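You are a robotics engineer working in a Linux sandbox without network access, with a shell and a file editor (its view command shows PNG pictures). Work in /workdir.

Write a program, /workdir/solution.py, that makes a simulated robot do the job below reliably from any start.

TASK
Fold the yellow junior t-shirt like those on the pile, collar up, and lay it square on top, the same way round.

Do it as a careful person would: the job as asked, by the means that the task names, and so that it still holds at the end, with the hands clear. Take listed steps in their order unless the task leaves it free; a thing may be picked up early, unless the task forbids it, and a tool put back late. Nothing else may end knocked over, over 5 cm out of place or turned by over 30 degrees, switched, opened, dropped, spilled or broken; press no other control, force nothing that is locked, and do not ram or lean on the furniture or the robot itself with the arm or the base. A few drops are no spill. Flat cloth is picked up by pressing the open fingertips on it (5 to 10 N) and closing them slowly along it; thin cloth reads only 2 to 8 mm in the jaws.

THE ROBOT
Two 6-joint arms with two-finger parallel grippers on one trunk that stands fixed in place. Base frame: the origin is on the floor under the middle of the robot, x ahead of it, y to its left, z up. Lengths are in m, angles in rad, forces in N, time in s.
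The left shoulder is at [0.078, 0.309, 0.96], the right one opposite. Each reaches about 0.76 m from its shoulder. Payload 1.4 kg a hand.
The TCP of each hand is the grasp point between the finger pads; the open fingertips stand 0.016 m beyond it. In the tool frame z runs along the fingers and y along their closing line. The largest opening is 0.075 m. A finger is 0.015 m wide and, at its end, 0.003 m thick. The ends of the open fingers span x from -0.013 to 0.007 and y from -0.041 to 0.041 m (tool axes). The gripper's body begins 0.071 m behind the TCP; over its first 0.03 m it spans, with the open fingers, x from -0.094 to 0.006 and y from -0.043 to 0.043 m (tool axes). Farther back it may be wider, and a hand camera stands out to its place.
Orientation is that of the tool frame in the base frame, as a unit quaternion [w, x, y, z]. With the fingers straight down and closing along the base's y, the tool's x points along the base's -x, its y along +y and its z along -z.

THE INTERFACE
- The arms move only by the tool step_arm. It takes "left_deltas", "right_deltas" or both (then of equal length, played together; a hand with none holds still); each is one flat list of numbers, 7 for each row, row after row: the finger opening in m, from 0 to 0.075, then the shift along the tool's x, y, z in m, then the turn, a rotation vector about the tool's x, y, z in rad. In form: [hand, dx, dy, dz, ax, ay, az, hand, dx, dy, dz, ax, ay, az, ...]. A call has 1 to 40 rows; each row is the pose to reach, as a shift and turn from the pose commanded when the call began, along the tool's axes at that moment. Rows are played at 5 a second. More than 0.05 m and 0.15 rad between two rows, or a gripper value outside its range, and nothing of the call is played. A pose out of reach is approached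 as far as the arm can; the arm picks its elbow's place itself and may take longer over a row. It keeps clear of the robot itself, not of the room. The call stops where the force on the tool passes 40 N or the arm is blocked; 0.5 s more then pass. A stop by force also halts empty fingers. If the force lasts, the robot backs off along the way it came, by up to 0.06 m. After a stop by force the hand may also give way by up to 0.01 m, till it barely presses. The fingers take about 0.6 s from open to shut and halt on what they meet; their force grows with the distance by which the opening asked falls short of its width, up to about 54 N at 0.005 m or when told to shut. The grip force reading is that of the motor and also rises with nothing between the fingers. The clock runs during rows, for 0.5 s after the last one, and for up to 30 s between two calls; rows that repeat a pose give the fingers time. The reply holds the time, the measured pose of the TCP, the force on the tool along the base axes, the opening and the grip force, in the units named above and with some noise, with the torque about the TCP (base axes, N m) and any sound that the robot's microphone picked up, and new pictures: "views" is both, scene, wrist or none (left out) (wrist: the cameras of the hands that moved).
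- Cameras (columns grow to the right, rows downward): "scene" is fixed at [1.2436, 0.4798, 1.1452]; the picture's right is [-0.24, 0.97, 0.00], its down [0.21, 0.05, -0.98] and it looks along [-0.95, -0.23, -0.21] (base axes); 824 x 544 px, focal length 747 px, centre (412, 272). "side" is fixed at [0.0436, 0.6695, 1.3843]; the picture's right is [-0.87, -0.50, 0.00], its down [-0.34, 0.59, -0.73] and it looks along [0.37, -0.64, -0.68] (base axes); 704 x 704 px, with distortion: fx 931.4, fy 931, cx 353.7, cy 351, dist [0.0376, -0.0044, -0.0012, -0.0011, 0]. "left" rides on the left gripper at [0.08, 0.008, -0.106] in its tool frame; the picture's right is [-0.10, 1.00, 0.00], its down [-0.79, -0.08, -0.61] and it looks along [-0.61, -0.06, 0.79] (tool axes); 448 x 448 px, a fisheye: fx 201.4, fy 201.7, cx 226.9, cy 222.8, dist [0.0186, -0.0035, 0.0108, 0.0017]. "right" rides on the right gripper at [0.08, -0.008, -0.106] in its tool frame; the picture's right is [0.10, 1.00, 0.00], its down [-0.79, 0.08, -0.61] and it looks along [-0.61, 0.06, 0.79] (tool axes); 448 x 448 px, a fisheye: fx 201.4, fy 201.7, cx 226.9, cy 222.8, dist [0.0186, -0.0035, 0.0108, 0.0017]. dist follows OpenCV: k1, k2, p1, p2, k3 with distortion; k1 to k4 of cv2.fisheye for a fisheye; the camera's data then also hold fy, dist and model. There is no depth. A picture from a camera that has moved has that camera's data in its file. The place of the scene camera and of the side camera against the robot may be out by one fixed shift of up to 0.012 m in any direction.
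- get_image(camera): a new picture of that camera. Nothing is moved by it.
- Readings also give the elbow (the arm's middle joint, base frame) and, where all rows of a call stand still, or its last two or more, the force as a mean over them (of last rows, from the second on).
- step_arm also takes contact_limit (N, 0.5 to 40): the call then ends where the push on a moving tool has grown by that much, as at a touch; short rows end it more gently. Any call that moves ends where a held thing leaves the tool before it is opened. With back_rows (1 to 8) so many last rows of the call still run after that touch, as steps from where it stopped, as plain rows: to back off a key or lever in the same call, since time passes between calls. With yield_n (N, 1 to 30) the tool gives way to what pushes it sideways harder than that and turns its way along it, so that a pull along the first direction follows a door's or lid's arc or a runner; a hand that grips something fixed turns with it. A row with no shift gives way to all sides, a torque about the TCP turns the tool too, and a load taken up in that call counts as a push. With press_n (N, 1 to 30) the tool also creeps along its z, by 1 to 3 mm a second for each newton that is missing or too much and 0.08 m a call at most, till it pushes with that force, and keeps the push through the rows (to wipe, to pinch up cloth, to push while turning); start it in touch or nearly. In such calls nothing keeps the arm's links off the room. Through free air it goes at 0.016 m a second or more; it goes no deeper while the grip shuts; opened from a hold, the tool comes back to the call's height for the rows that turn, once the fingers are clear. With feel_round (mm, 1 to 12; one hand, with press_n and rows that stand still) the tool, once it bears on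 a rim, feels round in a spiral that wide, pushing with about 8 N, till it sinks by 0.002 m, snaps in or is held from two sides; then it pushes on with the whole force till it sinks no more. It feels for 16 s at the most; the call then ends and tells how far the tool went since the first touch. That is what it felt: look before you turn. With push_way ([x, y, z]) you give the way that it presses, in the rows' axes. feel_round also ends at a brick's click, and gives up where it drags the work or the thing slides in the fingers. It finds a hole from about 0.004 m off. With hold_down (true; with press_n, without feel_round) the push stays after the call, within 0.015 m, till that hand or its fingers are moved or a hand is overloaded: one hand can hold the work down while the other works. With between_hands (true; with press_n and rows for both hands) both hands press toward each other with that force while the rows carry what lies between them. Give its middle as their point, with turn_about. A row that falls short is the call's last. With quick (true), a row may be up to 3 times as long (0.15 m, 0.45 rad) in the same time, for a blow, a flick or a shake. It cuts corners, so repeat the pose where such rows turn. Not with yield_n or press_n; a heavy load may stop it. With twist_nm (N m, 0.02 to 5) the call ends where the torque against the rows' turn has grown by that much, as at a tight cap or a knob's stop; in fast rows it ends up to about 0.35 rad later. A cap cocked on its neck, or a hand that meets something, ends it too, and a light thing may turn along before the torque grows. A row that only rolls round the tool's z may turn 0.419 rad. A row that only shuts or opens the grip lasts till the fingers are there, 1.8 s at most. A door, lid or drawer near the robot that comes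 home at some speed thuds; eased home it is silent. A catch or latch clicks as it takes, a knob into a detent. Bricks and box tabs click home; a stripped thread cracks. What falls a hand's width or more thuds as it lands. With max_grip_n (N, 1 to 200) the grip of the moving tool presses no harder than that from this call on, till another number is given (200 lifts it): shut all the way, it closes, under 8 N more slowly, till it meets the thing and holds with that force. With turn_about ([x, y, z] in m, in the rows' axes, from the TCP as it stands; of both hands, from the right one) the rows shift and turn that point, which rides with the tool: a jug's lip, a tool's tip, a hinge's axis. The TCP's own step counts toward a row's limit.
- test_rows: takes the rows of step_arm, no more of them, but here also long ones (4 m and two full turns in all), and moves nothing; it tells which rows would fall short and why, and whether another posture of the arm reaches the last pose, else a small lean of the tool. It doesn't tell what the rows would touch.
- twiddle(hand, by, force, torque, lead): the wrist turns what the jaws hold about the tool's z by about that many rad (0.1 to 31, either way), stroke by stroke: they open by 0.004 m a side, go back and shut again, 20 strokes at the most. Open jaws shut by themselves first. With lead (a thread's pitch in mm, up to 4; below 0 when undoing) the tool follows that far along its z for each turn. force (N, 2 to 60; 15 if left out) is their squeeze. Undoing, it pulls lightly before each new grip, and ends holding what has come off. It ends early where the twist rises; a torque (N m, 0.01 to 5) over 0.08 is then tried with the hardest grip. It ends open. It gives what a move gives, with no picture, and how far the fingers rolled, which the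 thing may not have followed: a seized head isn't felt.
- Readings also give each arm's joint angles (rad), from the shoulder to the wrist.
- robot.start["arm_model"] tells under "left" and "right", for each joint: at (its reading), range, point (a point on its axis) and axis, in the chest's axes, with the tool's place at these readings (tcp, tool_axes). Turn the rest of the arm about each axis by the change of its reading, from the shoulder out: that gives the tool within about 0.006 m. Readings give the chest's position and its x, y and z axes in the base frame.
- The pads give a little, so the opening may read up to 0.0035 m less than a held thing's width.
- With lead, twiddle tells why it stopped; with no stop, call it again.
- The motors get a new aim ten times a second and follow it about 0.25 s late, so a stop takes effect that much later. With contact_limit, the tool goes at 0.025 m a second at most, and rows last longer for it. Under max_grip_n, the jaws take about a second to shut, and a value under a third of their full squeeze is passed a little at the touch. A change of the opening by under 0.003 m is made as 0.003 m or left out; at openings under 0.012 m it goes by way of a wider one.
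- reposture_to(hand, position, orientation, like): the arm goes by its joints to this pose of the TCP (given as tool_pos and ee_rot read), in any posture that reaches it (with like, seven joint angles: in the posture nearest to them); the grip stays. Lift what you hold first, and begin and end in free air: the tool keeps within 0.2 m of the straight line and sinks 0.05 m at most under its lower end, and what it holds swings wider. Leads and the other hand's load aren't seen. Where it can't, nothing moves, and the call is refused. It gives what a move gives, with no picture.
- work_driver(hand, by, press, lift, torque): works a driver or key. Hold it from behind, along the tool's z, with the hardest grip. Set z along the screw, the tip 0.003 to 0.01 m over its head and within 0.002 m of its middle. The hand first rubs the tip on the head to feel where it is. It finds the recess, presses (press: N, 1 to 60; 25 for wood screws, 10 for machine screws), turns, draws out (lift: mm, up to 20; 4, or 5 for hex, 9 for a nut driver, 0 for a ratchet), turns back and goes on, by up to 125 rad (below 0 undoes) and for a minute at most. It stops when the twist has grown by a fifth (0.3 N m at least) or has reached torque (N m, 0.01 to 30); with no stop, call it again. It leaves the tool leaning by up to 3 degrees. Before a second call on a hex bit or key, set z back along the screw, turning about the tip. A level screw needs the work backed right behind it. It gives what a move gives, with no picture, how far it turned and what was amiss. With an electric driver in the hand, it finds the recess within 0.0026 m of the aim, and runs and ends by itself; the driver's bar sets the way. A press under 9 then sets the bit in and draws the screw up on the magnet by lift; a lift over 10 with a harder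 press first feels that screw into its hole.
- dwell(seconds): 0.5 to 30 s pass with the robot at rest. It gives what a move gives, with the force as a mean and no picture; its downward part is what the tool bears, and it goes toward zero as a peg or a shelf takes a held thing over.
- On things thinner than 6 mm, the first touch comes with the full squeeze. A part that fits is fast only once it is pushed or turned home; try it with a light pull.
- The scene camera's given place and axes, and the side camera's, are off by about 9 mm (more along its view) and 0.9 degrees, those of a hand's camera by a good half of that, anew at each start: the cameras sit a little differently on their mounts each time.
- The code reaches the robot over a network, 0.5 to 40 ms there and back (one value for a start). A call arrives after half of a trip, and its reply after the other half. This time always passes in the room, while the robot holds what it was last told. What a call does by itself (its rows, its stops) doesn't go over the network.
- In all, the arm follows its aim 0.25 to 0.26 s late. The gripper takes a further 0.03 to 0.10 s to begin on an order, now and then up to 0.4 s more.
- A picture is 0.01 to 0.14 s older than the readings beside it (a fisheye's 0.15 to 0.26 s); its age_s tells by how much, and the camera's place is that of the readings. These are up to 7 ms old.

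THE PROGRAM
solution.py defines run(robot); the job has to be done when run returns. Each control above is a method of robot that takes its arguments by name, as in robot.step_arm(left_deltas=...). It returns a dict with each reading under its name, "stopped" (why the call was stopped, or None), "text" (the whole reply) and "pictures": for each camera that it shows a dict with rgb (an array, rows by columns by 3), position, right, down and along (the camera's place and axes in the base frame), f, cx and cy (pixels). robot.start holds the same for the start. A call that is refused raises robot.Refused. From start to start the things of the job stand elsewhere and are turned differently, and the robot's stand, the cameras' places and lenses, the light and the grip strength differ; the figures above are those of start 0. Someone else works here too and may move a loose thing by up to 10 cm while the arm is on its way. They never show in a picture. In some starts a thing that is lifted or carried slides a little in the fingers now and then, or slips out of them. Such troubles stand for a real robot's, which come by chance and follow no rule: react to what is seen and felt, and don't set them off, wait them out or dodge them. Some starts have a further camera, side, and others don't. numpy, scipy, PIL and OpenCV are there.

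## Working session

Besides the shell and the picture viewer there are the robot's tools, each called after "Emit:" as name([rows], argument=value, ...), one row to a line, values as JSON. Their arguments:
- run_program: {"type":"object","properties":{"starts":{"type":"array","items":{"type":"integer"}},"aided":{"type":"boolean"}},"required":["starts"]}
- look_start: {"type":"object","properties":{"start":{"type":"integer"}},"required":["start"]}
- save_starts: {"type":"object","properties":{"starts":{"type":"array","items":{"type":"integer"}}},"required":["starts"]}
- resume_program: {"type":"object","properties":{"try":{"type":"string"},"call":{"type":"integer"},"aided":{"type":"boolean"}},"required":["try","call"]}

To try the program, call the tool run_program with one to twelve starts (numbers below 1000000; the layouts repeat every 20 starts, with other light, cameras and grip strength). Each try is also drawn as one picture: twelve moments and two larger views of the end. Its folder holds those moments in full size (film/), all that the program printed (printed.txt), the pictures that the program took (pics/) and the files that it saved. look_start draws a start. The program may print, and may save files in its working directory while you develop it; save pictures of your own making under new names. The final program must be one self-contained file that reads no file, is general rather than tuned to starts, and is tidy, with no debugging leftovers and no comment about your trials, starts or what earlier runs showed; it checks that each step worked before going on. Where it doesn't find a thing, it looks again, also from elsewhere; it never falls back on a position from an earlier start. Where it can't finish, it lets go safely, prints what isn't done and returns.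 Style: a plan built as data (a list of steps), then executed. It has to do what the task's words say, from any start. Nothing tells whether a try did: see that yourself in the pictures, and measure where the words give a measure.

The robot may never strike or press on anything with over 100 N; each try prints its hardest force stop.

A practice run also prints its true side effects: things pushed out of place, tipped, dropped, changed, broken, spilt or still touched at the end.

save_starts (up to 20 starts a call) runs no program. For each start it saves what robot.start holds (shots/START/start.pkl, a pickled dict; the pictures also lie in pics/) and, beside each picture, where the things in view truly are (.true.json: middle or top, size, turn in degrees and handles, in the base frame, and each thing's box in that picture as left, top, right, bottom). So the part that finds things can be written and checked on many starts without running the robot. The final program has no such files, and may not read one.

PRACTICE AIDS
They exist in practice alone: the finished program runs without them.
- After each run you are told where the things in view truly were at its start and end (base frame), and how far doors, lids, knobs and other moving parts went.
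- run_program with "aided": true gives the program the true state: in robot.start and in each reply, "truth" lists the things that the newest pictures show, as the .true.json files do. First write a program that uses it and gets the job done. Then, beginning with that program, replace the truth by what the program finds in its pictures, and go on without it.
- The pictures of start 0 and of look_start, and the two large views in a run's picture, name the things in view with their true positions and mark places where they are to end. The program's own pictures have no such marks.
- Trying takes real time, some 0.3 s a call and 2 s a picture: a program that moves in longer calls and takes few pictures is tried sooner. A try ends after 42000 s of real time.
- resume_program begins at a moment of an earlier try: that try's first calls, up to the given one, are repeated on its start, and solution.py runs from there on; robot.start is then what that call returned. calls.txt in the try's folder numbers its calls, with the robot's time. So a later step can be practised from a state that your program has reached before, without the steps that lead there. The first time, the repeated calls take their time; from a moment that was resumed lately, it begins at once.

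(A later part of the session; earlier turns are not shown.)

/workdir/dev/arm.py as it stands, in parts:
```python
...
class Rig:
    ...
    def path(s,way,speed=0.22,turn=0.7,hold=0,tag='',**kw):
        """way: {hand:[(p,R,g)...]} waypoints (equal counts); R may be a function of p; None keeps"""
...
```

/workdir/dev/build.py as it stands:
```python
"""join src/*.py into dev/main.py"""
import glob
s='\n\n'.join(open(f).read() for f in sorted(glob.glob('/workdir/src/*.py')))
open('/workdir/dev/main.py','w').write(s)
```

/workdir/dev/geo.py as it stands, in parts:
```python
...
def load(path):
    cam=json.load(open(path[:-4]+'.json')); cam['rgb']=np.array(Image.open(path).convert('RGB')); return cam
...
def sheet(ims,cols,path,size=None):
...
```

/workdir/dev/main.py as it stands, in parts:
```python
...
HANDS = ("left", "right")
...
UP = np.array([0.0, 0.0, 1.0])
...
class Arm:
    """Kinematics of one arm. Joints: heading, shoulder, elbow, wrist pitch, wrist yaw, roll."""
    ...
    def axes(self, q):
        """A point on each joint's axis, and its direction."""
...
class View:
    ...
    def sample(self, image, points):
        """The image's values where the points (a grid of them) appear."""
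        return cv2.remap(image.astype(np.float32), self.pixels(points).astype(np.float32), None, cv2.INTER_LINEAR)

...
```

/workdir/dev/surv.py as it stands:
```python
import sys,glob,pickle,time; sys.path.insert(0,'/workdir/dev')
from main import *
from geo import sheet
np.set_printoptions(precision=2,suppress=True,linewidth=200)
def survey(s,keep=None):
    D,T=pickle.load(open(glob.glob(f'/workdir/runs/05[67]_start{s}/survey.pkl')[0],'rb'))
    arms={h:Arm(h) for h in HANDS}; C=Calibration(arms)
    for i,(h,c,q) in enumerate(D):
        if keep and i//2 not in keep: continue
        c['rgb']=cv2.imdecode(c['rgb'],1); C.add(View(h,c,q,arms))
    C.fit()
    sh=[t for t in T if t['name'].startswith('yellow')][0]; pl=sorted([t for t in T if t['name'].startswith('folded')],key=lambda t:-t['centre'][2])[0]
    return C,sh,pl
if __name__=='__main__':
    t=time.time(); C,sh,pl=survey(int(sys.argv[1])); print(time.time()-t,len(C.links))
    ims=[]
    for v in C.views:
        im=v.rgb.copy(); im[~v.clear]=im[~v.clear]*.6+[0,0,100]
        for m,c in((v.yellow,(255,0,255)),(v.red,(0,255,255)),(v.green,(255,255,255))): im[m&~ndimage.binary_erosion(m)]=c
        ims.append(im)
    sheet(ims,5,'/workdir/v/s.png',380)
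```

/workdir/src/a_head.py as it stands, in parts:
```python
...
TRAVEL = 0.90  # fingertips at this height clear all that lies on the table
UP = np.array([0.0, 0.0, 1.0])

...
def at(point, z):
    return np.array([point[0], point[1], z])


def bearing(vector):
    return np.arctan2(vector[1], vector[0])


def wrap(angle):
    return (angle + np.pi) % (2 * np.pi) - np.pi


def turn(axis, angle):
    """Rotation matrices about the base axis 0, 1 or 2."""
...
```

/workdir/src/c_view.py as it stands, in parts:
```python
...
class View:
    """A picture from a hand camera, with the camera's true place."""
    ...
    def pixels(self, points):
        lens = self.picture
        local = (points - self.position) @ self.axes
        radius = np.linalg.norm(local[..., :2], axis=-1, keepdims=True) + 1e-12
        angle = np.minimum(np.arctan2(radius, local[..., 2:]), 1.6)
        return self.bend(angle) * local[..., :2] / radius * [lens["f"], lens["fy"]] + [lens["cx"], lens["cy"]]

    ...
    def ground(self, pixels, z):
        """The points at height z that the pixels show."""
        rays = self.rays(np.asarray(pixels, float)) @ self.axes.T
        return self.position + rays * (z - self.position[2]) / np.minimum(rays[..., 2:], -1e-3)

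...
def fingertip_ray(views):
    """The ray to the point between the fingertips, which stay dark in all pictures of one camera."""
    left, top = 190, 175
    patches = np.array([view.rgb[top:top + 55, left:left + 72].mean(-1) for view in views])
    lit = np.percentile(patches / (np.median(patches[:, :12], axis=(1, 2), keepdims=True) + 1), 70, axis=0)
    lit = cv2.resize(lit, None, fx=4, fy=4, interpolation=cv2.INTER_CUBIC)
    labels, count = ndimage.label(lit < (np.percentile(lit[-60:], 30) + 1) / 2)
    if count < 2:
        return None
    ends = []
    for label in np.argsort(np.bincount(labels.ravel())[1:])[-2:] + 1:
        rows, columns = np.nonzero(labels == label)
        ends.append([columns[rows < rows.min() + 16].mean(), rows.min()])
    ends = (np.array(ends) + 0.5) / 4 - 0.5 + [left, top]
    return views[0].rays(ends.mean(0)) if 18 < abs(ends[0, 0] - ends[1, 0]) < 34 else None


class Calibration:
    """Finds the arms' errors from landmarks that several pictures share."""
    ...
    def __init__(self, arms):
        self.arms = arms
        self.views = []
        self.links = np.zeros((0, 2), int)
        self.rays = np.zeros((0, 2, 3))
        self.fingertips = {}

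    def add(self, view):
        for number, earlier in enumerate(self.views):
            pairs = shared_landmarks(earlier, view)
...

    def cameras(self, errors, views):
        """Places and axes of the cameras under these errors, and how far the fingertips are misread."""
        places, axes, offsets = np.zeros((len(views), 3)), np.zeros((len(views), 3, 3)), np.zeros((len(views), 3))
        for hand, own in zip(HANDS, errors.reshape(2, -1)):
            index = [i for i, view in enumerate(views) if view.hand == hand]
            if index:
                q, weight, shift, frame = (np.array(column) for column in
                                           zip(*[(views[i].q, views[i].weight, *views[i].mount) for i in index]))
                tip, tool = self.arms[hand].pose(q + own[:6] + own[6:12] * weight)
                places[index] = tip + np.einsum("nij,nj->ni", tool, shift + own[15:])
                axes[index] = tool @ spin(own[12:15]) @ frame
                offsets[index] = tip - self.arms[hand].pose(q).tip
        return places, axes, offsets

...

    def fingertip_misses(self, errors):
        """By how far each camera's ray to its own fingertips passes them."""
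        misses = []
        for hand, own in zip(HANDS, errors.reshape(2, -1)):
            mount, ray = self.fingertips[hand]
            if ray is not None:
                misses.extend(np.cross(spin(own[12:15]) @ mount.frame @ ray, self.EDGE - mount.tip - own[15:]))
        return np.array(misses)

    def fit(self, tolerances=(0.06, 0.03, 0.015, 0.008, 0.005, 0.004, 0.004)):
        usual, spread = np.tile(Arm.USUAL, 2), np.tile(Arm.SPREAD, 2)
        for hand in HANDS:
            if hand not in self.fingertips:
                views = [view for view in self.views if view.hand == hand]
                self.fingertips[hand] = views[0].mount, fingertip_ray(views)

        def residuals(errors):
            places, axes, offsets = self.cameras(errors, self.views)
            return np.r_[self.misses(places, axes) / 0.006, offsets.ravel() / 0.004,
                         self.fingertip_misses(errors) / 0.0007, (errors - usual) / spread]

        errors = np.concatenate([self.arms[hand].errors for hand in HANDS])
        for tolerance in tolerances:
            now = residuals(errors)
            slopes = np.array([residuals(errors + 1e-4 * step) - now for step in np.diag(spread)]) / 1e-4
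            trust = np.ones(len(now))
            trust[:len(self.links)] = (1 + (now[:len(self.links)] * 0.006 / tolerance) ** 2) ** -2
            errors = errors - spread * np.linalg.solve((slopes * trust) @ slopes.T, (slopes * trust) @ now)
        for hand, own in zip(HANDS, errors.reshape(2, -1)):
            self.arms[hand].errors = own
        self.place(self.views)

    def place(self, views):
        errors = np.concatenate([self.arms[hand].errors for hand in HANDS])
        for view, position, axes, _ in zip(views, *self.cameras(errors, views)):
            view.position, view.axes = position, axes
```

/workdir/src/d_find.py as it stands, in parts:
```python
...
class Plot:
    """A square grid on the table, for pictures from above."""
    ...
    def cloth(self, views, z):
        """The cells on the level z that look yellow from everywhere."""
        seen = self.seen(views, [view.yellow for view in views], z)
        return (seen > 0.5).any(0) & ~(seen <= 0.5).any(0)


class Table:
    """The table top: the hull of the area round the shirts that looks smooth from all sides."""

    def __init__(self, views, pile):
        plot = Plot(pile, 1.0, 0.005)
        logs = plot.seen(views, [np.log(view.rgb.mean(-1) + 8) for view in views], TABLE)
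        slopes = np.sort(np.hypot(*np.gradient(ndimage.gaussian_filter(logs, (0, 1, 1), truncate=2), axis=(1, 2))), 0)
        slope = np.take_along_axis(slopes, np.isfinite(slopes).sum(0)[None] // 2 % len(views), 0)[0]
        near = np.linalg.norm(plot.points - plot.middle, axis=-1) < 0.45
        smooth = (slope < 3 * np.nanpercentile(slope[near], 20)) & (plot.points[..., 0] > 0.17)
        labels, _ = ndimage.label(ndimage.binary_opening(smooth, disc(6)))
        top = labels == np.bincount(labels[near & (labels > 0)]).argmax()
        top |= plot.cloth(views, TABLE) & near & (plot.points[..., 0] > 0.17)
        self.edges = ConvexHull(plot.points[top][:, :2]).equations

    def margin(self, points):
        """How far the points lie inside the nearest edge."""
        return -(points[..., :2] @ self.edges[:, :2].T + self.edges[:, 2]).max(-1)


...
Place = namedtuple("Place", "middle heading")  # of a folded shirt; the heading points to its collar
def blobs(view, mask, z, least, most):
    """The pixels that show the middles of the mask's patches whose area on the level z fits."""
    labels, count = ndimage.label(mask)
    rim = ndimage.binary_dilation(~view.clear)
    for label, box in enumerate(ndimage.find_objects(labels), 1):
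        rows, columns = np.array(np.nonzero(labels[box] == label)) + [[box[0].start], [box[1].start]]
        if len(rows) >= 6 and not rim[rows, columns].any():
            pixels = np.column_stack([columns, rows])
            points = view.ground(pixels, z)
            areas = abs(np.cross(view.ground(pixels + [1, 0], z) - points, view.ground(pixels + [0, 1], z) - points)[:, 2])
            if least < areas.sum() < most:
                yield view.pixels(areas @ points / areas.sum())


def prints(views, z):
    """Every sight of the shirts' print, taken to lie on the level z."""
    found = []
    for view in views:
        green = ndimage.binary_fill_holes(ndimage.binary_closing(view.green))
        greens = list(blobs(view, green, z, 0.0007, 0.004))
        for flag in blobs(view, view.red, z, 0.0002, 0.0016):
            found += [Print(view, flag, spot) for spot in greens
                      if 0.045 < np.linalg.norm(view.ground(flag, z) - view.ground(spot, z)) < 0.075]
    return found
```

View /workdir/v/s.png

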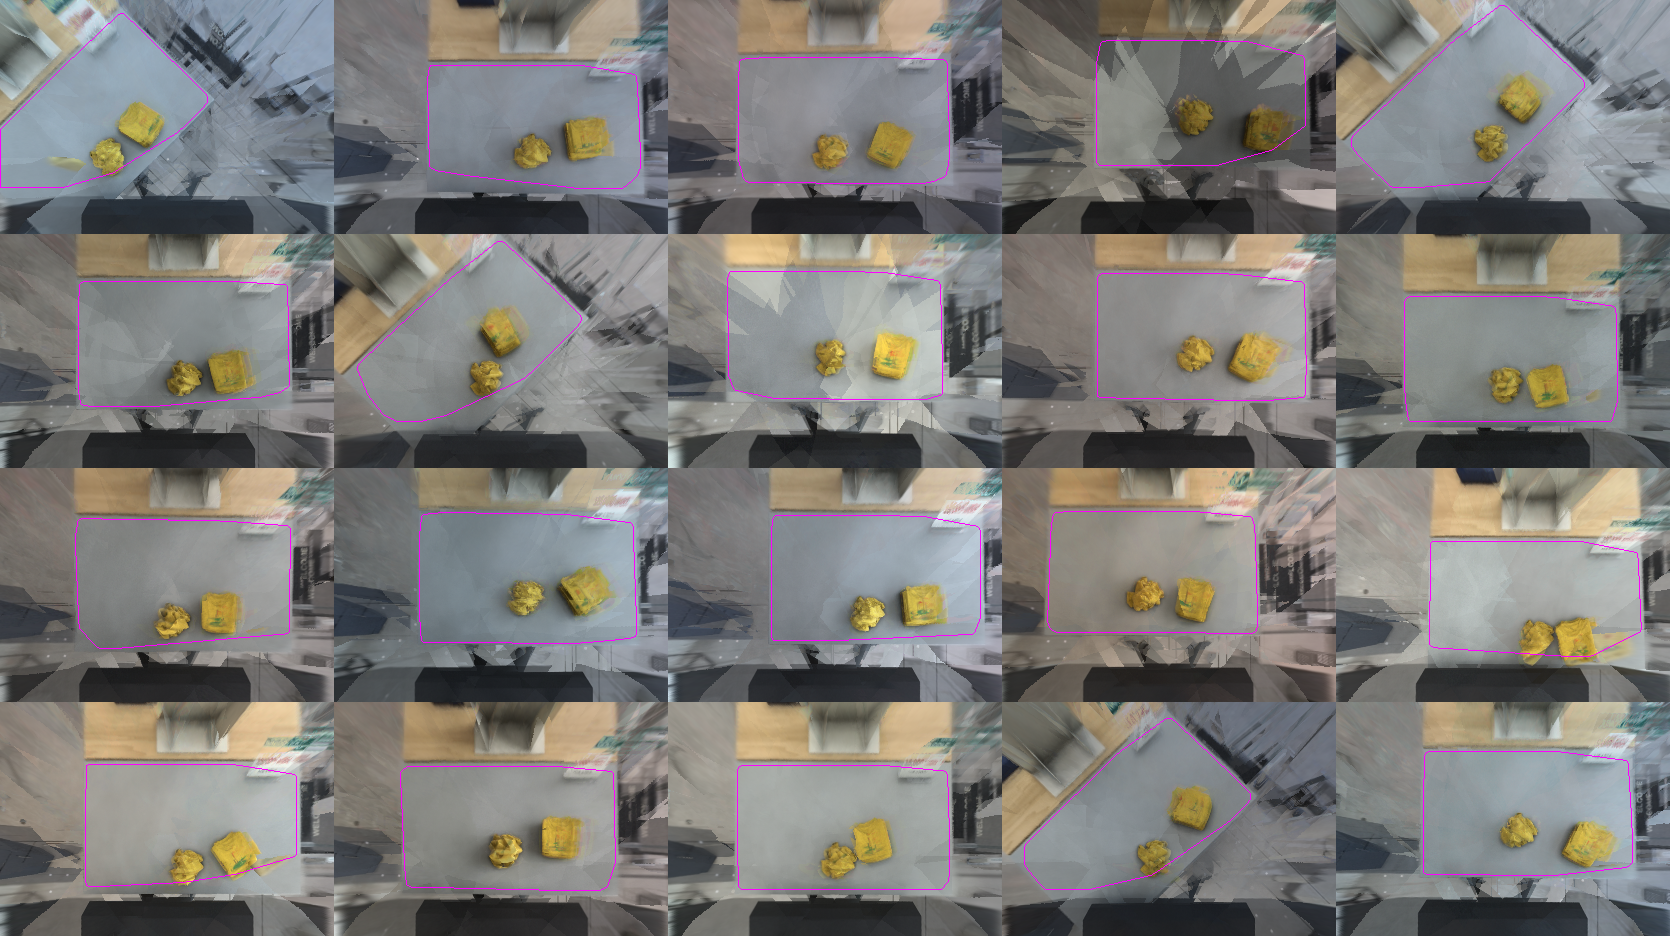

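```bash
cd /workdir; rm -f v/s.png; python3 - <<'E'
p='/workdir/src/d_find.py'; s=open(p).read()
s=s.replace("        self.edges = ConvexHull(plot.points[top][:, :2]).equations","        corners = cv2.boxPoints(cv2.minAreaRect(plot.points[top][:, :2].astype(np.float32)))\n        self.edges = ConvexHull(corners).equations").replace("the hull of the area round","the rectangle round the area about")
open(p,'w').write(s)
E
python3 dev/build.py; cat > dev/t_heap.py <<'E'
from surv import *
ims=[]
for s in map(int,sys.argv[1:]):
    C,sh,pl=survey(s); c=np.array(sh['centre']); P=Plot(c,.16,.001)
    oc=np.array(sh['own_corners']); d=oc[3]-oc[2]; print(s,c,'s0->s1 %.0f deg %.3f'%(np.degrees(bearing(d)),np.linalg.norm(d)))
    v=min([v for v in C.views if v.sample(v.clear,P.points[60:-60:20,60:-60:20]+.75*UP).mean()>.93] or C.views,key=lambda v:np.linalg.norm((v.position-c)[:2]))
    im=v.sample(v.rgb,P.points+.745*UP).astype('u1'); m=P.cloth(C.views,.742); im[m&~ndimage.binary_erosion(m)]=(255,0,255)
    H=sum(P.cloth(C.views,z).astype(int) for z in np.arange(.742,.86,.01)); H=cv2.applyColorMap((H*21).astype('u1'),cv2.COLORMAP_JET)[...,::-1].copy()
    for I in (im,H):
        for k,p in enumerate(list(oc)+[sh['neck']]):
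            i,j=((np.array(p)-P.points[0,0])[:2]/.001).astype(int); cv2.circle(I,(int(j),int(i)),3,[(0,0,0),(0,0,0),(255,0,0),(0,0,255),(255,255,255)][k],-1)
        ims.append(I[::-1,::-1])
sheet(ims,6,'/workdir/v/s.png')
E
cd dev; python3 t_heap.py 16 1 2 3 0 13 14 9 18
```

```text
16 [ 0.41 -0.03  0.77] s0->s1 120 deg 0.183
1 [ 0.39 -0.19  0.77] s0->s1 88 deg 0.183
2 [0.39 0.03 0.77] s0->s1 109 deg 0.183
3 [ 0.59 -0.16  0.77] s0->s1 118 deg 0.184
0 [0.36 0.34 0.77] s0->s1 168 deg 0.183
13 [0.53 0.14 0.77] s0->s1 88 deg 0.183
14 [ 0.29 -0.21  0.77] s0->s1 114 deg 0.184
9 [ 0.4  -0.02  0.77] s0->s1 130 deg 0.184
18 [0.37 0.09 0.77] s0->s1 141 deg 0.183
```

View /workdir/v/s.png

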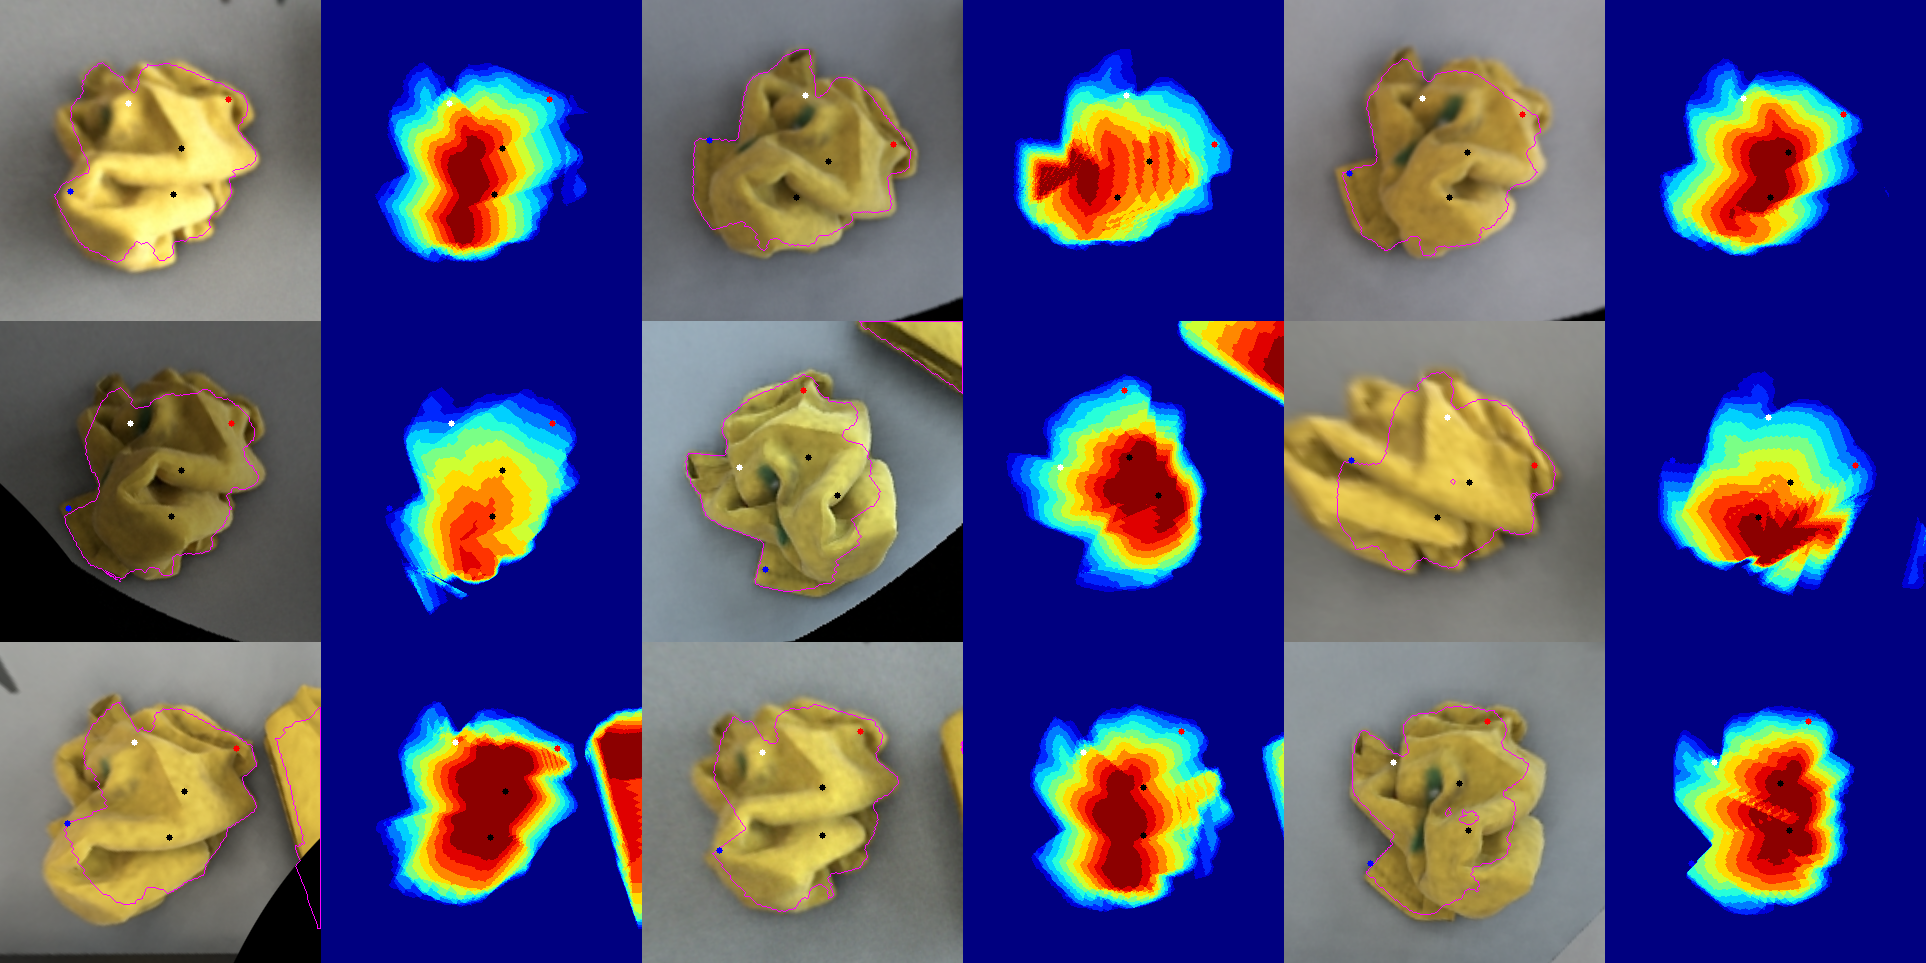

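```bash
cd /workdir; rm -f v/s.png; python3 - <<'E'
p='/workdir/src/c_view.py'; s=open(p).read()
s=s.replace('''        self.fingertips = {}

''','''        self.fingertips = {}
        self.ties = []

''')
s=s.replace('''    def cameras(self, errors, views):''','''    def tie(self, views, pixels, z):
        """Note that these pixels all show one point on the level z."""
        if len(views) > 1:
            self.ties.append(([self.views.index(view) for view in views],
                              np.array([view.rays(pixel) for view, pixel in zip(views, pixels)]), z))

    def cameras(self, errors, views):''')
s=s.replace('''    def fingertip_misses(self, errors):''','''    def tie_misses(self, places, axes):
        """By what angles the rays to each tied point pass it."""
        misses = [np.zeros(0)]
        for index, rays, z in self.ties:
            rays = np.einsum("nij,nj->ni", axes[index], rays)
            ranges = (z - places[index, 2:]) / rays[:, 2:]
            point = np.average(places[index] + ranges * rays, axis=0, weights=ranges[:, 0] ** -4)
            misses.append((np.cross(rays, point - places[index]) / ranges).ravel())
        return np.concatenate(misses)

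    def fingertip_misses(self, errors):''')
s=s.replace('''            return np.r_[self.misses(places, axes) / 0.006, offsets.ravel() / 0.004,
''','''            return np.r_[self.misses(places, axes) / 0.006, self.tie_misses(places, axes) / 0.002,
                         offsets.ravel() / 0.004 * np.sqrt(14 / len(offsets)),
''')
s=s.replace('''            trust[:len(self.links)] = (1 + (now[:len(self.links)] * 0.006 / tolerance) ** 2) ** -2
''','''            trust[:matched] = (1 + (now[:matched] * 0.006 / tolerance) ** 2) ** -2
            trust[matched:tied] = 1 / (1 + abs(now[matched:tied]) * 0.002 / tolerance)
''')
s=s.replace('''        for tolerance in tolerances:
''','''        matched = len(self.links)
        tied = matched + sum(rays.size for _, rays, _ in self.ties)
        for tolerance in tolerances:
''')
open(p,'w').write(s)
p='/workdir/src/d_find.py'; s=open(p).read()
s=s.replace("0.045 < np","0.05 < np").replace("z)) < 0.075]","z)) < 0.07]").replace("0.0007, 0.004))","0.0011, 0.0035))")
s+='''

def place_of(sights, z):
    """Where a folded shirt lies, from sights of its print; near sights count most."""
    flags, greens = (np.array([sight.view.ground(sight[part], z) for sight in sights]) for part in (1, 2))
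    weights = np.linalg.norm(flags - [sight.view.position for sight in sights], axis=1) ** -4.0
    flag, green = (np.average(points, axis=0, weights=weights) for points in (flags, greens))
    heading = bearing(flag - green) - bearing(FLAG - GREEN)
    return Place(at(flag - turn(2, heading) @ FLAG, 0), wrap(heading))


def agreeing(sights, z):
    """The largest group of sights that show the print at one place."""
    flags = np.array([sight.view.ground(sight.flag, z) for sight in sights]).reshape(-1, 3)
    close = np.linalg.norm(flags[:, None] - flags, axis=-1) < 0.045
    return [sight for sight, member in zip(sights, max(close, key=sum, default=[])) if member]
'''
open(p,'w').write(s)
p='/workdir/src/a_head.py'; s=open(p).read()
s=s.replace('''UP = np.array''','''PRINT_LEVEL = 0.793  # height of the print on the pile
# The middles of the print's flag and green from the middle of a folded shirt: toward the collar, to the left.
FLAG, GREEN = np.array([0.003, -0.007, 0.0]), np.array([-0.056, 0.0015, 0.0])
UP = np.array''')
open(p,'w').write(s)
E
python3 dev/build.py; cat > dev/t_tie.py <<'E'
from surv import *
E=[]
for s in range(20):
    C,sh,pl=survey(s); c=np.array(pl['centre'])
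    def err(P):
        p=place_of(P,.793); return np.r_[(p.middle-c)[:2]*1000,np.degrees(wrap(p.heading-rad(pl['yaw']+90)))]
    P=agreeing(prints(C.views,.793),.793); e0=err(P)
    sp=lambda:np.array([p.view.ground(p.flag,.793) for p in P]).std(0)[:2]*1000
    s0=sp()
    for k in(1,2): C.tie([p.view for p in P],[p[k] for p in P],.793)
    C.fit(); e1=err(P); E.append(np.r_[e0,e1])
    print(s,len(P),sum(p.view.hand=='left' for p in P),e0.round(1),s0.round(1),'->',e1.round(1),sp().round(1))
print(np.mean(E,0),np.sqrt(np.mean(np.square(E),0)))
E
cd dev; python3 t_tie.py
```

```text
0 4 3 [ 0.3  2.9 -0.1] [0.3 3.4] -> [-0.3  4.   0.1] [0.4 0.3]
1 3 0 [-1.1 -2.   0.3] [0.4 0.7] -> [-1.1 -1.   0.3] [0.1 0.5]
2 6 1 [-1.4 -1.5 -0.3] [4.4 0.4] -> [-5.  -1.8 -0.5] [1.1 0.5]
3 3 0 [ 2.4 -1.9  0.3] [1.2 2.5] -> [ 1.6 -1.3  0.1] [0.5 0.9]
4 6 1 [-1.8  3.1  0.8] [1.6 1.3] -> [-1.5  3.2  0.7] [1.  0.9]
5 7 1 [ 4.  -0.7 -0. ] [0.5 2. ] -> [ 5.2 -0.9 -0.1] [0.5 0.7]
6 4 2 [-1.8  0.5  0.8] [1.7 1.6] -> [-1.1  1.1  0.7] [0.8 0.7]
7 7 1 [ 2.6 -0.7 -1. ] [0.6 6.9] -> [ 2.2 -1.9 -1.3] [0.5 0.8]
8 3 0 [-2.4 -1.2 -0.1] [1.9 2.3] -> [-3.6 -3.4 -0.1] [0.8 1.1]
9 5 0 [ 0.9 -0.7 -0.8] [1.  1.1] -> [-0.4 -1.  -0.8] [0.5 0.3]
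10 6 1 [ 4.9  2.5 -0.8] [3.  7.6] -> [ 5.5  1.4 -1. ] [0.6 2. ]
11 4 0 [  3.8 -10.1  -4.6] [4.9 9.5] -> [ 2.8 -5.8 -4.5] [3.2 1.8]
12 3 0 [-1.9 -0.7  0.5] [0.3 1.2] -> [-2.1  0.1  0.4] [0.1 0.8]
13 3 1 [-3.6 -0.8 -0.3] [0.9 3.8] -> [-1.6  0.4 -0.2] [0.6 1.3]
14 2 0 [-1.2  3.   0.2] [0.4 0.8] -> [-1.   3.1  0.3] [0.2 0.3]
15 4 0 [ 3.8  0.8 -2.9] [0.5 0.9] -> [ 5.1  1.1 -3. ] [0.3 0.9]
16 7 1 [-0.4  1.   0.2] [1.7 0.9] -> [-3.   0.8  0. ] [0.7 0.5]
17 6 1 [ 0.9 -0.5 -0.4] [0.4 1.4] -> [ 1.4 -1.1 -0.5] [0.4 0.4]
18 7 2 [-1.5  4.2 -0.1] [1.8 4.4] -> [-0.9  0.3 -0.5] [0.9 1. ]
19 3 0 [-1.9  0.   0.3] [0.6 1.4] -> [-2.3 -0.7  0.2] [0.3 0.7]
[ 0.23 -0.14 -0.4  -0.01 -0.16 -0.48] [2.48 2.9  1.31 2.88 2.23 1.31]
```

```bash
cd /workdir/dev; cat > /tmp/b.py <<'E'
import sys; sys.path.insert(0,'/workdir/dev')
from surv import *
for s in (11,15,10):
    C,sh,pl=survey(s); c=np.array(pl['centre']); print(pl)
    def rep():
        e=np.concatenate([C.arms[h].errors for h in HANDS]); pl_,ax,off=C.cameras(e,C.views); m=abs(C.misses(pl_,ax))
        hs=np.array([v.hand=='left' for v in C.views])[C.links].sum(1)
        print(s,[(int((hs==k).sum()),round(float((m[hs==k]<.005).mean()),2)) for k in range(3)]); print(np.degrees(e.reshape(2,-1)[:,:15]).round(1), (e.reshape(2,-1)[:,15:]*1000).round(1))
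    rep(); C.fit(); rep()
    for p in prints(C.views,.793): 
        q=place_of([p],.793); print('  ',C.views.index(p.view),(q.middle-c)[:2]*1000,np.degrees(wrap(q.heading-rad(pl['yaw']+90))).round(1),p.flag,p.green)
E
python3 /tmp/b.py; python3 surv.py 11
```

```text
{'name': 'folded yellow t-shirt', 'centre': [0.543, -0.444, 0.792], 'size': [0.189, 0.229, 0.021], 'yaw': -59.0, 'tilt': 0, 'foot_top_z': [0.782, 0.802]}
11 [(313, 0.44), (173, 0.82), (183, 0.85)]
[[-0.1 -1.3  2.7 -1.8 -0.2  5.1  0.   0.3 -1.2  0.4  0.8  0.  -0.1 -0.2  0.3]
 [-0.1  4.6 -5.5  7.8  0.5 -4.1  0.   0.2 -1.7  0.5  1.3 -0.  -0.   0.1 -0.2]] [[  1.1   0.1   1.3]
 [  3.6  -5.8 -13.1]]
11 [(313, 0.44), (173, 0.82), (183, 0.85)]
[[-0.  -1.3  2.7 -1.8 -0.2  5.1  0.   0.3 -1.2  0.4  0.8  0.  -0.1 -0.2  0.3]
 [-0.1  4.6 -5.5  7.8  0.5 -4.1  0.   0.2 -1.7  0.5  1.3 -0.  -0.   0.1 -0.2]] [[  1.1   0.1   1.3]
 [  3.6  -5.8 -13.1]]
   1 [ 11.12 -11.54] 1.5 [ 70.48 200.38] [ 55.   176.59]
   3 [4.82 1.67] -10.9 [239.08  19.93] [288.57  24.63]
   9 [  4.07 -19.16] 0.1 [323.89 211.02] [291.93 221.76]
   13 [ -2.66 -24.9 ] 1.7 [ 93.05 259.49] [ 62.28 263.71]
{'name': 'folded yellow t-shirt', 'centre': [0.392, -0.386, 0.792], 'size': [0.189, 0.229, 0.021], 'yaw': -58.0, 'tilt': 0, 'foot_top_z': [0.782, 0.802]}
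15 [(434, 0.84), (125, 0.78), (176, 0.75)]
[[-0.2  1.3 -1.1  2.3  0.4 -1.6  0.   0.3 -1.3  0.7  0.6 -0.  -0.6 -0.2 -0.1]
 [ 0.2 -0.4  1.4 -0.4  0.2 -2.3  0.   0.2 -1.3  0.5  1.3 -0.   0.1  0.5  0.1]] [[-2.4 -2.1 -4.1]
 [ 4.4  1.5 -1. ]]
15 [(434, 0.84), (125, 0.78), (176, 0.75)]
[[-0.2  1.3 -1.1  2.3  0.4 -1.6  0.   0.3 -1.3  0.7  0.6 -0.  -0.6 -0.2 -0.1]
 [ 0.2 -0.4  1.4 -0.4  0.2 -2.3  0.   0.2 -1.3  0.5  1.3 -0.   0.1  0.5  0.1]] [[-2.4 -2.1 -4.1]
 [ 4.4  1.5 -1.1]]
   1 [3.6 1.6] 1.0 [ 71.1  123.83] [53.36 93.3 ]
   3 [ 4.34 -0.68] -0.2 [343.27  92.65] [381.69  94.82]
   7 [3.47 0.39] 0.3 [286.95 128.5 ] [268.29  92.45]
   9 [3.87 2.29] -10.6 [219.75 169.55] [183.76 181.96]
{'name': 'folded yellow t-shirt', 'centre': [0.43, -0.311, 0.792], 'size': [0.189, 0.229, 0.021], 'yaw': -92.0, 'tilt': 0, 'foot_top_z': [0.782, 0.802]}
10 [(452, 0.88), (132, 0.87), (109, 0.84)]
[[-0.8  5.2 -6.5  8.2  1.8 -1.6  0.   0.2 -1.6  1.   0.9  0.  -0.4 -0.1 -0. ]
 [-0.3 -1.   2.3 -1.3  0.4  5.3  0.   0.2 -1.2  0.4  1.4  0.   0.2 -0.4 -0.1]] [[-2.7  0.3 -0.1]
 [-1.4  4.9  4.9]]
10 [(452, 0.88), (132, 0.87), (109, 0.84)]
[[-0.8  5.2 -6.5  8.2  1.8 -1.6  0.   0.2 -1.6  1.   0.9  0.  -0.4 -0.1 -0. ]
 [-0.3 -1.   2.3 -1.3  0.4  5.3  0.   0.2 -1.2  0.4  1.4  0.   0.2 -0.4 -0.1]] [[-2.7  0.3 -0.2]
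 [-1.4  4.9  4.9]]
   0 [ -2.27 -17.49] -7.1 [ 20.93 189.94] [ 12.98 166.87]
   1 [4.87 2.31] -0.2 [105.34 153.32] [101.03 118.03]
   3 [5.79 2.3 ] -0.9 [298.34 113.56] [336.93 132.26]
   7 [4.77 2.73] -0.9 [335.97 132.74] [341.45  91.17]
   9 [4.94 3.04] -0.8 [228.25 111.37] [185.38 115.2 ]
   11 [4.7 3.4] -0.5 [ 66.57 152.32] [ 96.02 118.24]
1.7813341617584229 669
```

View /workdir/v/s.png

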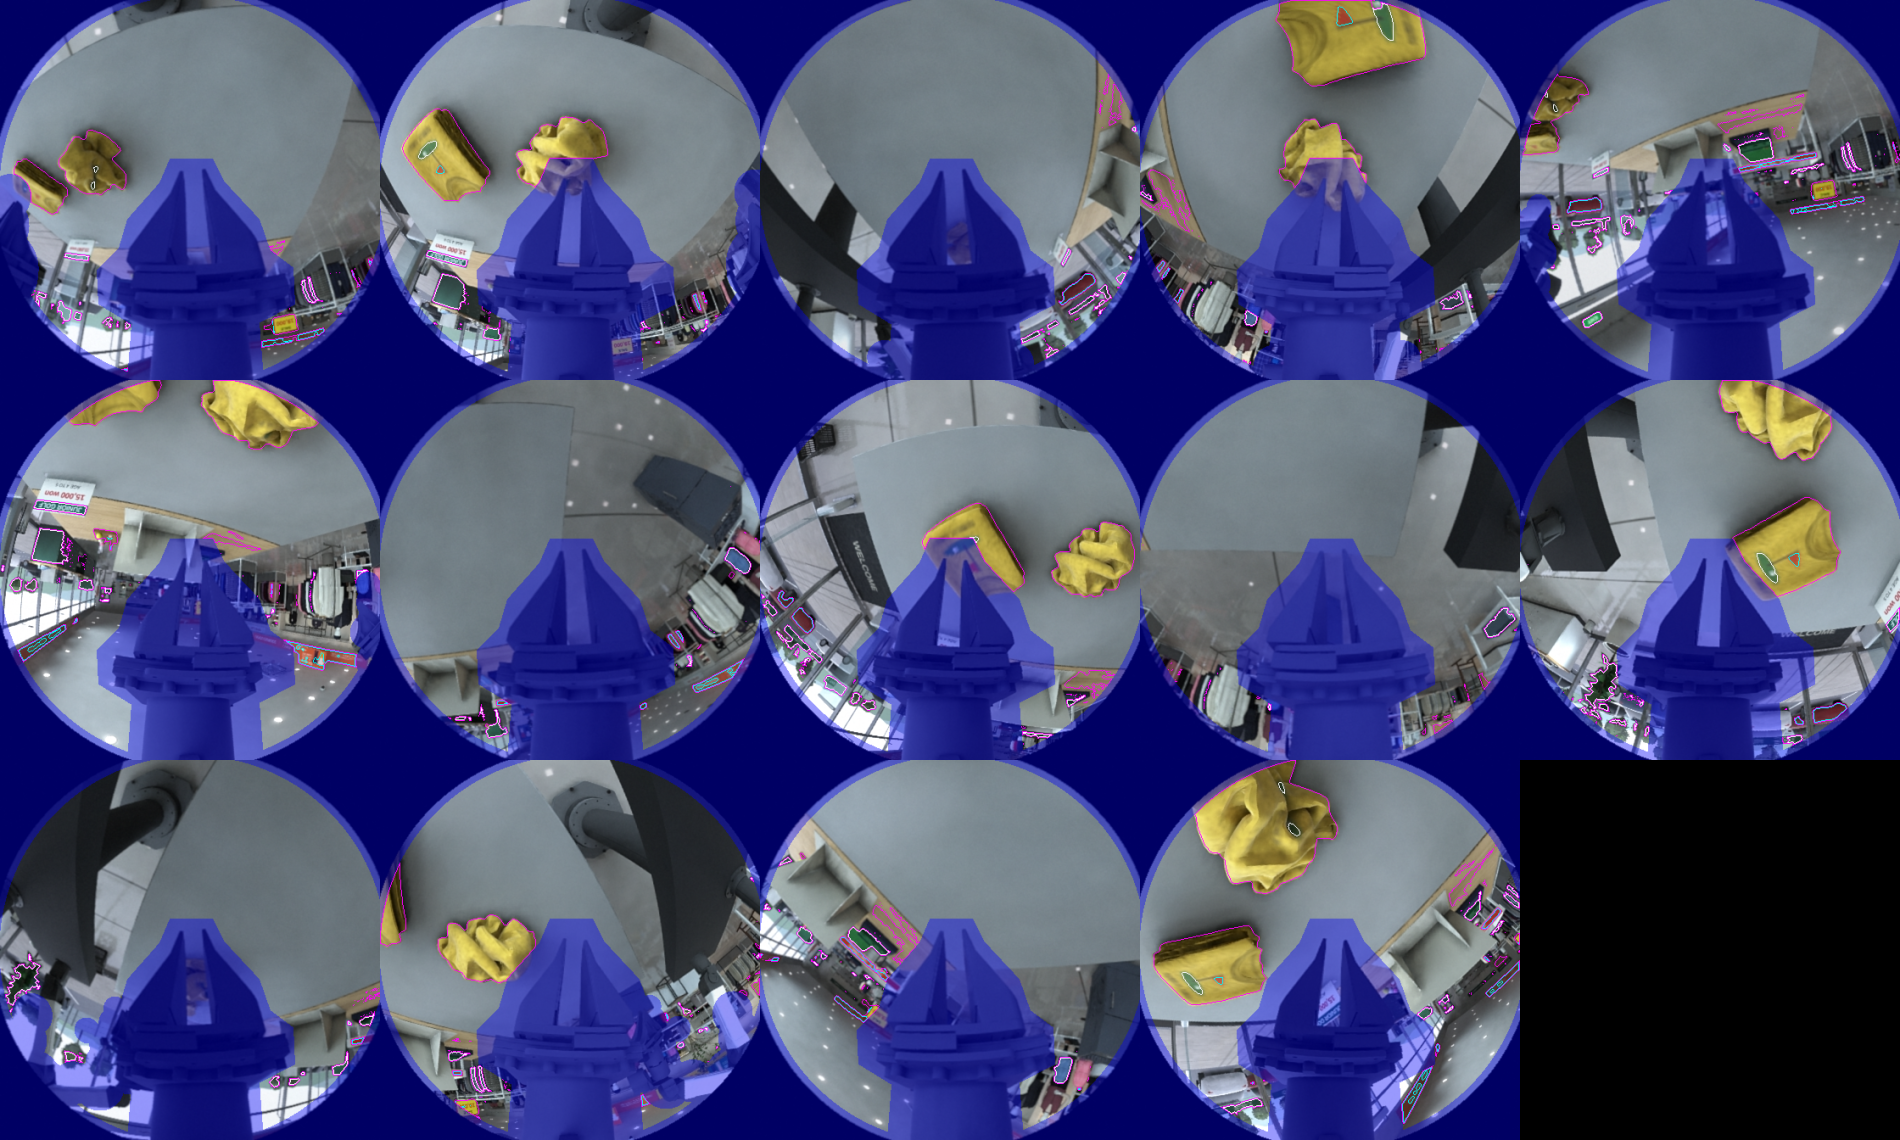

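```bash
cd /workdir/dev; sed -i 's/rim = ndimage.binary_dilation(~view.clear)/rim = ndimage.binary_dilation(~view.clear, iterations=3)/' ../src/d_find.py; python3 build.py; cat ../runs/057_start11/printed.txt | head; cat ../runs/057_start11/log.txt | cut -c1-200| head -30; cat > /tmp/b.py <<'E'
import sys; sys.path.insert(0,'/workdir/dev')
from surv import *
C,sh,pl=survey(11); print(sh)
e=np.concatenate([C.arms[h].errors for h in HANDS]); pl_,ax,off=C.cameras(e,C.views); m=abs(C.misses(pl_,ax))
for l in np.unique(C.links,axis=0):
    k=(C.links==l).all(1); print(l,k.sum(),np.percentile(m[k]*1000,[25,50,75]).round(1))
print(np.round(off*1000)); print(C.fingertips)
E
python3 /tmp/b.py
```

```text
  [1] step_arm t=1.8 real=3 rows=6 stop=None l:[0.41, 0.143, 0.983] F[-6, 2, -3] g0.0144 r:[0.413, -0.141, 0.984] F[-3, -2, -2] g0.0147
  [2] step_arm t=5.3 real=4 rows=15 stop=None l:[0.491, 0.261, 0.986] F[6, -2, 2] g0.0144 r:[0.492, -0.261, 0.984] F[5, 2, 2] g0.0147
  [3] step_arm t=8.7 real=4 rows=14 stop=None l:[0.545, 0.244, 1.073] F[2, -1, 0] g0.0144 r:[0.546, -0.244, 1.074] F[4, 1, 2] g0.0147
  [4] step_arm t=11.4 real=3 rows=11 stop=None l:[0.413, 0.411, 1.002] F[-2, -1, -1] g0.0144 r:[0.411, -0.409, 1.004] F[-6, 1, -3] g0.0147
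  [5] step_arm t=15.0 real=4 rows=15 stop=None l:[0.417, 0.356, 0.979] F[3, 1, 1] g0.0144 r:[0.417, -0.356, 0.979] F[4, 0, 2] g0.0147
  [6] step_arm t=20.1 real=5 rows=23 stop=None l:[0.323, 0.211, 0.939] F[3, 0, 1] g0.0144 r:[0.323, -0.21, 0.939] F[3, 0, 1] g0.0147
  [7] step_arm t=24.1 real=4 rows=17 stop=None l:[0.581, 0.198, 0.959] F[-6, 0, -1] g0.0144 r:[0.58, -0.197, 0.957] F[-5, 0, -1] g0.0147
{'name': 'yellow junior t-shirt', 'centre': [0.518, -0.159, 0.77], 'corners': [[0.495, -0.052, 0.745], [0.421, -0.164, 0.756], [0.581, -0.252, 0.75], [0.626, -0.114, 0.747]], 'top_z': 0.843, 'own_corners': [[0.483, -0.168, 0.742], [0.528, -0.18, 0.742], [0.573, -0.231, 0.741], [0.493, -0.066, 0.741]], 'lies_open': 0.21, 'neck': [0.577, -0.13, 0.741]}
[0 1] 12 [2.6 3.2 5.9]
[0 2] 6 [0.5 1.5 2.8]
[0 4] 35 [0.6 1.1 2.1]
[0 5] 10 [1.1 3.7 9.6]
[0 6] 7 [ 3.2  4.  34.6]
[0 8] 14 [0.4 0.7 4.3]
[1 3] 10 [ 1.6  6.3 10.8]
[1 5] 40 [1.3 3.6 5.8]
[1 6] 13 [1.  1.6 2.5]
[1 7] 12 [0.2 1.5 3.7]
[1 9] 21 [ 3.3 11.4 16.6]
[ 1 11] 13 [ 4.7  6.9 18.6]
[ 1 13] 12 [0.6 1.2 3.4]
[2 4] 27 [0.9 1.5 2.6]
[ 2 10] 8 [ 0.7  1.8 17.4]
[ 2 12] 6 [0.9 2.2 4.8]
[3 5] 35 [ 0.8  1.7 18.9]
[3 6] 15 [0.9 1.1 2.9]
[3 7] 14 [13.5 16.  17.8]
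[3 8] 23 [1.  1.9 3.1]
[3 9] 21 [27.4 29.4 30.4]
[ 3 11] 12 [ 5.2 68.6 82. ]
[ 3 12] 11 [0.9 2.5 4.6]
[ 3 13] 7 [ 3.7 26.7 28.8]
[4 5] 7 [1.9 2.6 3.6]
[ 4 12] 14 [1.  1.6 4.2]
[5 6] 24 [0.4 1.2 2.6]
[5 7] 20 [0.8 2.2 4.4]
[5 8] 10 [1.  1.6 3.3]
[5 9] 16 [4.9 7.4 9.6]
[ 5 12] 21 [1.  2.  4.8]
[ 5 13] 12 [0.9 1.5 2.7]
[6 8] 32 [0.6 1.5 2.4]
[ 6 10] 6 [1.9 3.8 6.1]
[ 6 12] 13 [2.6 3.  3.7]
[ 6 13] 7 [ 1.2  9.6 39.3]
[7 9] 27 [4.1 5.5 6.6]
[ 7 11] 22 [10.2 14.3 16.1]
[ 7 13] 8 [ 1.2  8.6 13.5]
[ 8 11] 7 [1.8 2.5 3.4]
[ 9 13] 11 [ 8.8 12.5 14.8]
[10 12] 15 [1.9 2.4 3.1]
[12 13] 13 [1.1 1.1 1.8]
[[  1.   2.   0.]
 [ -7.  -5.   0.]
 [  5.  -2.   2.]
 [ -3.   0.  -4.]
 [  0.   2.   4.]
 [ -2.  -2. -11.]
 [  1.   2.   1.]
 [ -7.   0.   2.]
 [ -2.  -1.  -0.]
 [ -7.   3.   4.]
 [  3.   1.  -3.]
 [  1.  -2.   9.]
 [ -2.   1.   2.]
 [ -5.  -2. -14.]]
{'left': (Pose(tip=array([ 0.08,  0.01, -0.12]), frame=array([[-0.1 , -0.79, -0.61],
       [ 1.  , -0.08, -0.06],
       [-0.  , -0.61,  0.79]])), array([-0.  , -0.11,  0.99], dtype=float32)), 'right': (Pose(tip=array([ 0.08, -0.01, -0.12]), frame=array([[ 0.1 , -0.79, -0.61],
       [ 1.  ,  0.08,  0.06],
       [-0.  , -0.61,  0.79]])), array([ 0.03, -0.15,  0.99], dtype=float32))}
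```

```bash
cd /workdir/dev; rm -f ../v/s.png; python3 - <<'E'
p='/workdir/src/c_view.py'; s=open(p).read()
s=s.replace("left:left + 72].mean(-1) for","left:left + 72].max(-1) for").replace("+ 1), 70, axis=0)","+ 1), 80, axis=0)")
open(p,'w').write(s)
E
python3 build.py; cat > t_tip.py <<'E'
from surv import *
ims=[]; D_=[]
for s in range(20):
    D,T=pickle.load(open(glob.glob(f'/workdir/runs/05[67]_start{s}/survey.pkl')[0],'rb')); arms={h:Arm(h) for h in HANDS}
    View.features=lambda s:(0,0)
    for hand in HANDS:
        V=[]
        for h,c,q in D:
            if h==hand: c['rgb']=cv2.imdecode(c['rgb'],1); V.append(View(h,c,q,arms))
        r=fingertip_ray(V); v=V[0]
        im=np.percentile([x.rgb[175:230,190:262] for x in V],80,axis=0); im=cv2.resize(np.clip(im*180/np.median(im[:10]),0,255).astype('u1'),None,fx=3,fy=3)
        if r is not None:
            px=v.pixels(v.position+v.axes@r); cv2.drawMarker(im,tuple(((px-[190,175]+.5)*3).astype(int).tolist()),(255,0,0),0,60,1)
        px0=v.pixels(v.position+v.axes@(v.mount.frame.T@(Calibration.EDGE-v.mount.tip))); cv2.circle(im,tuple(((px0-[190,175]+.5)*3).astype(int).tolist()),2,(0,0,255),-1)
        cv2.putText(im,f'{s}{hand[0]}',(3,14),0,.5,(0,0,0)); ims.append(im)
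sheet(ims,8,'/workdir/v/s.png')
E
python3 t_tip.py
```

```text
(no output)
```

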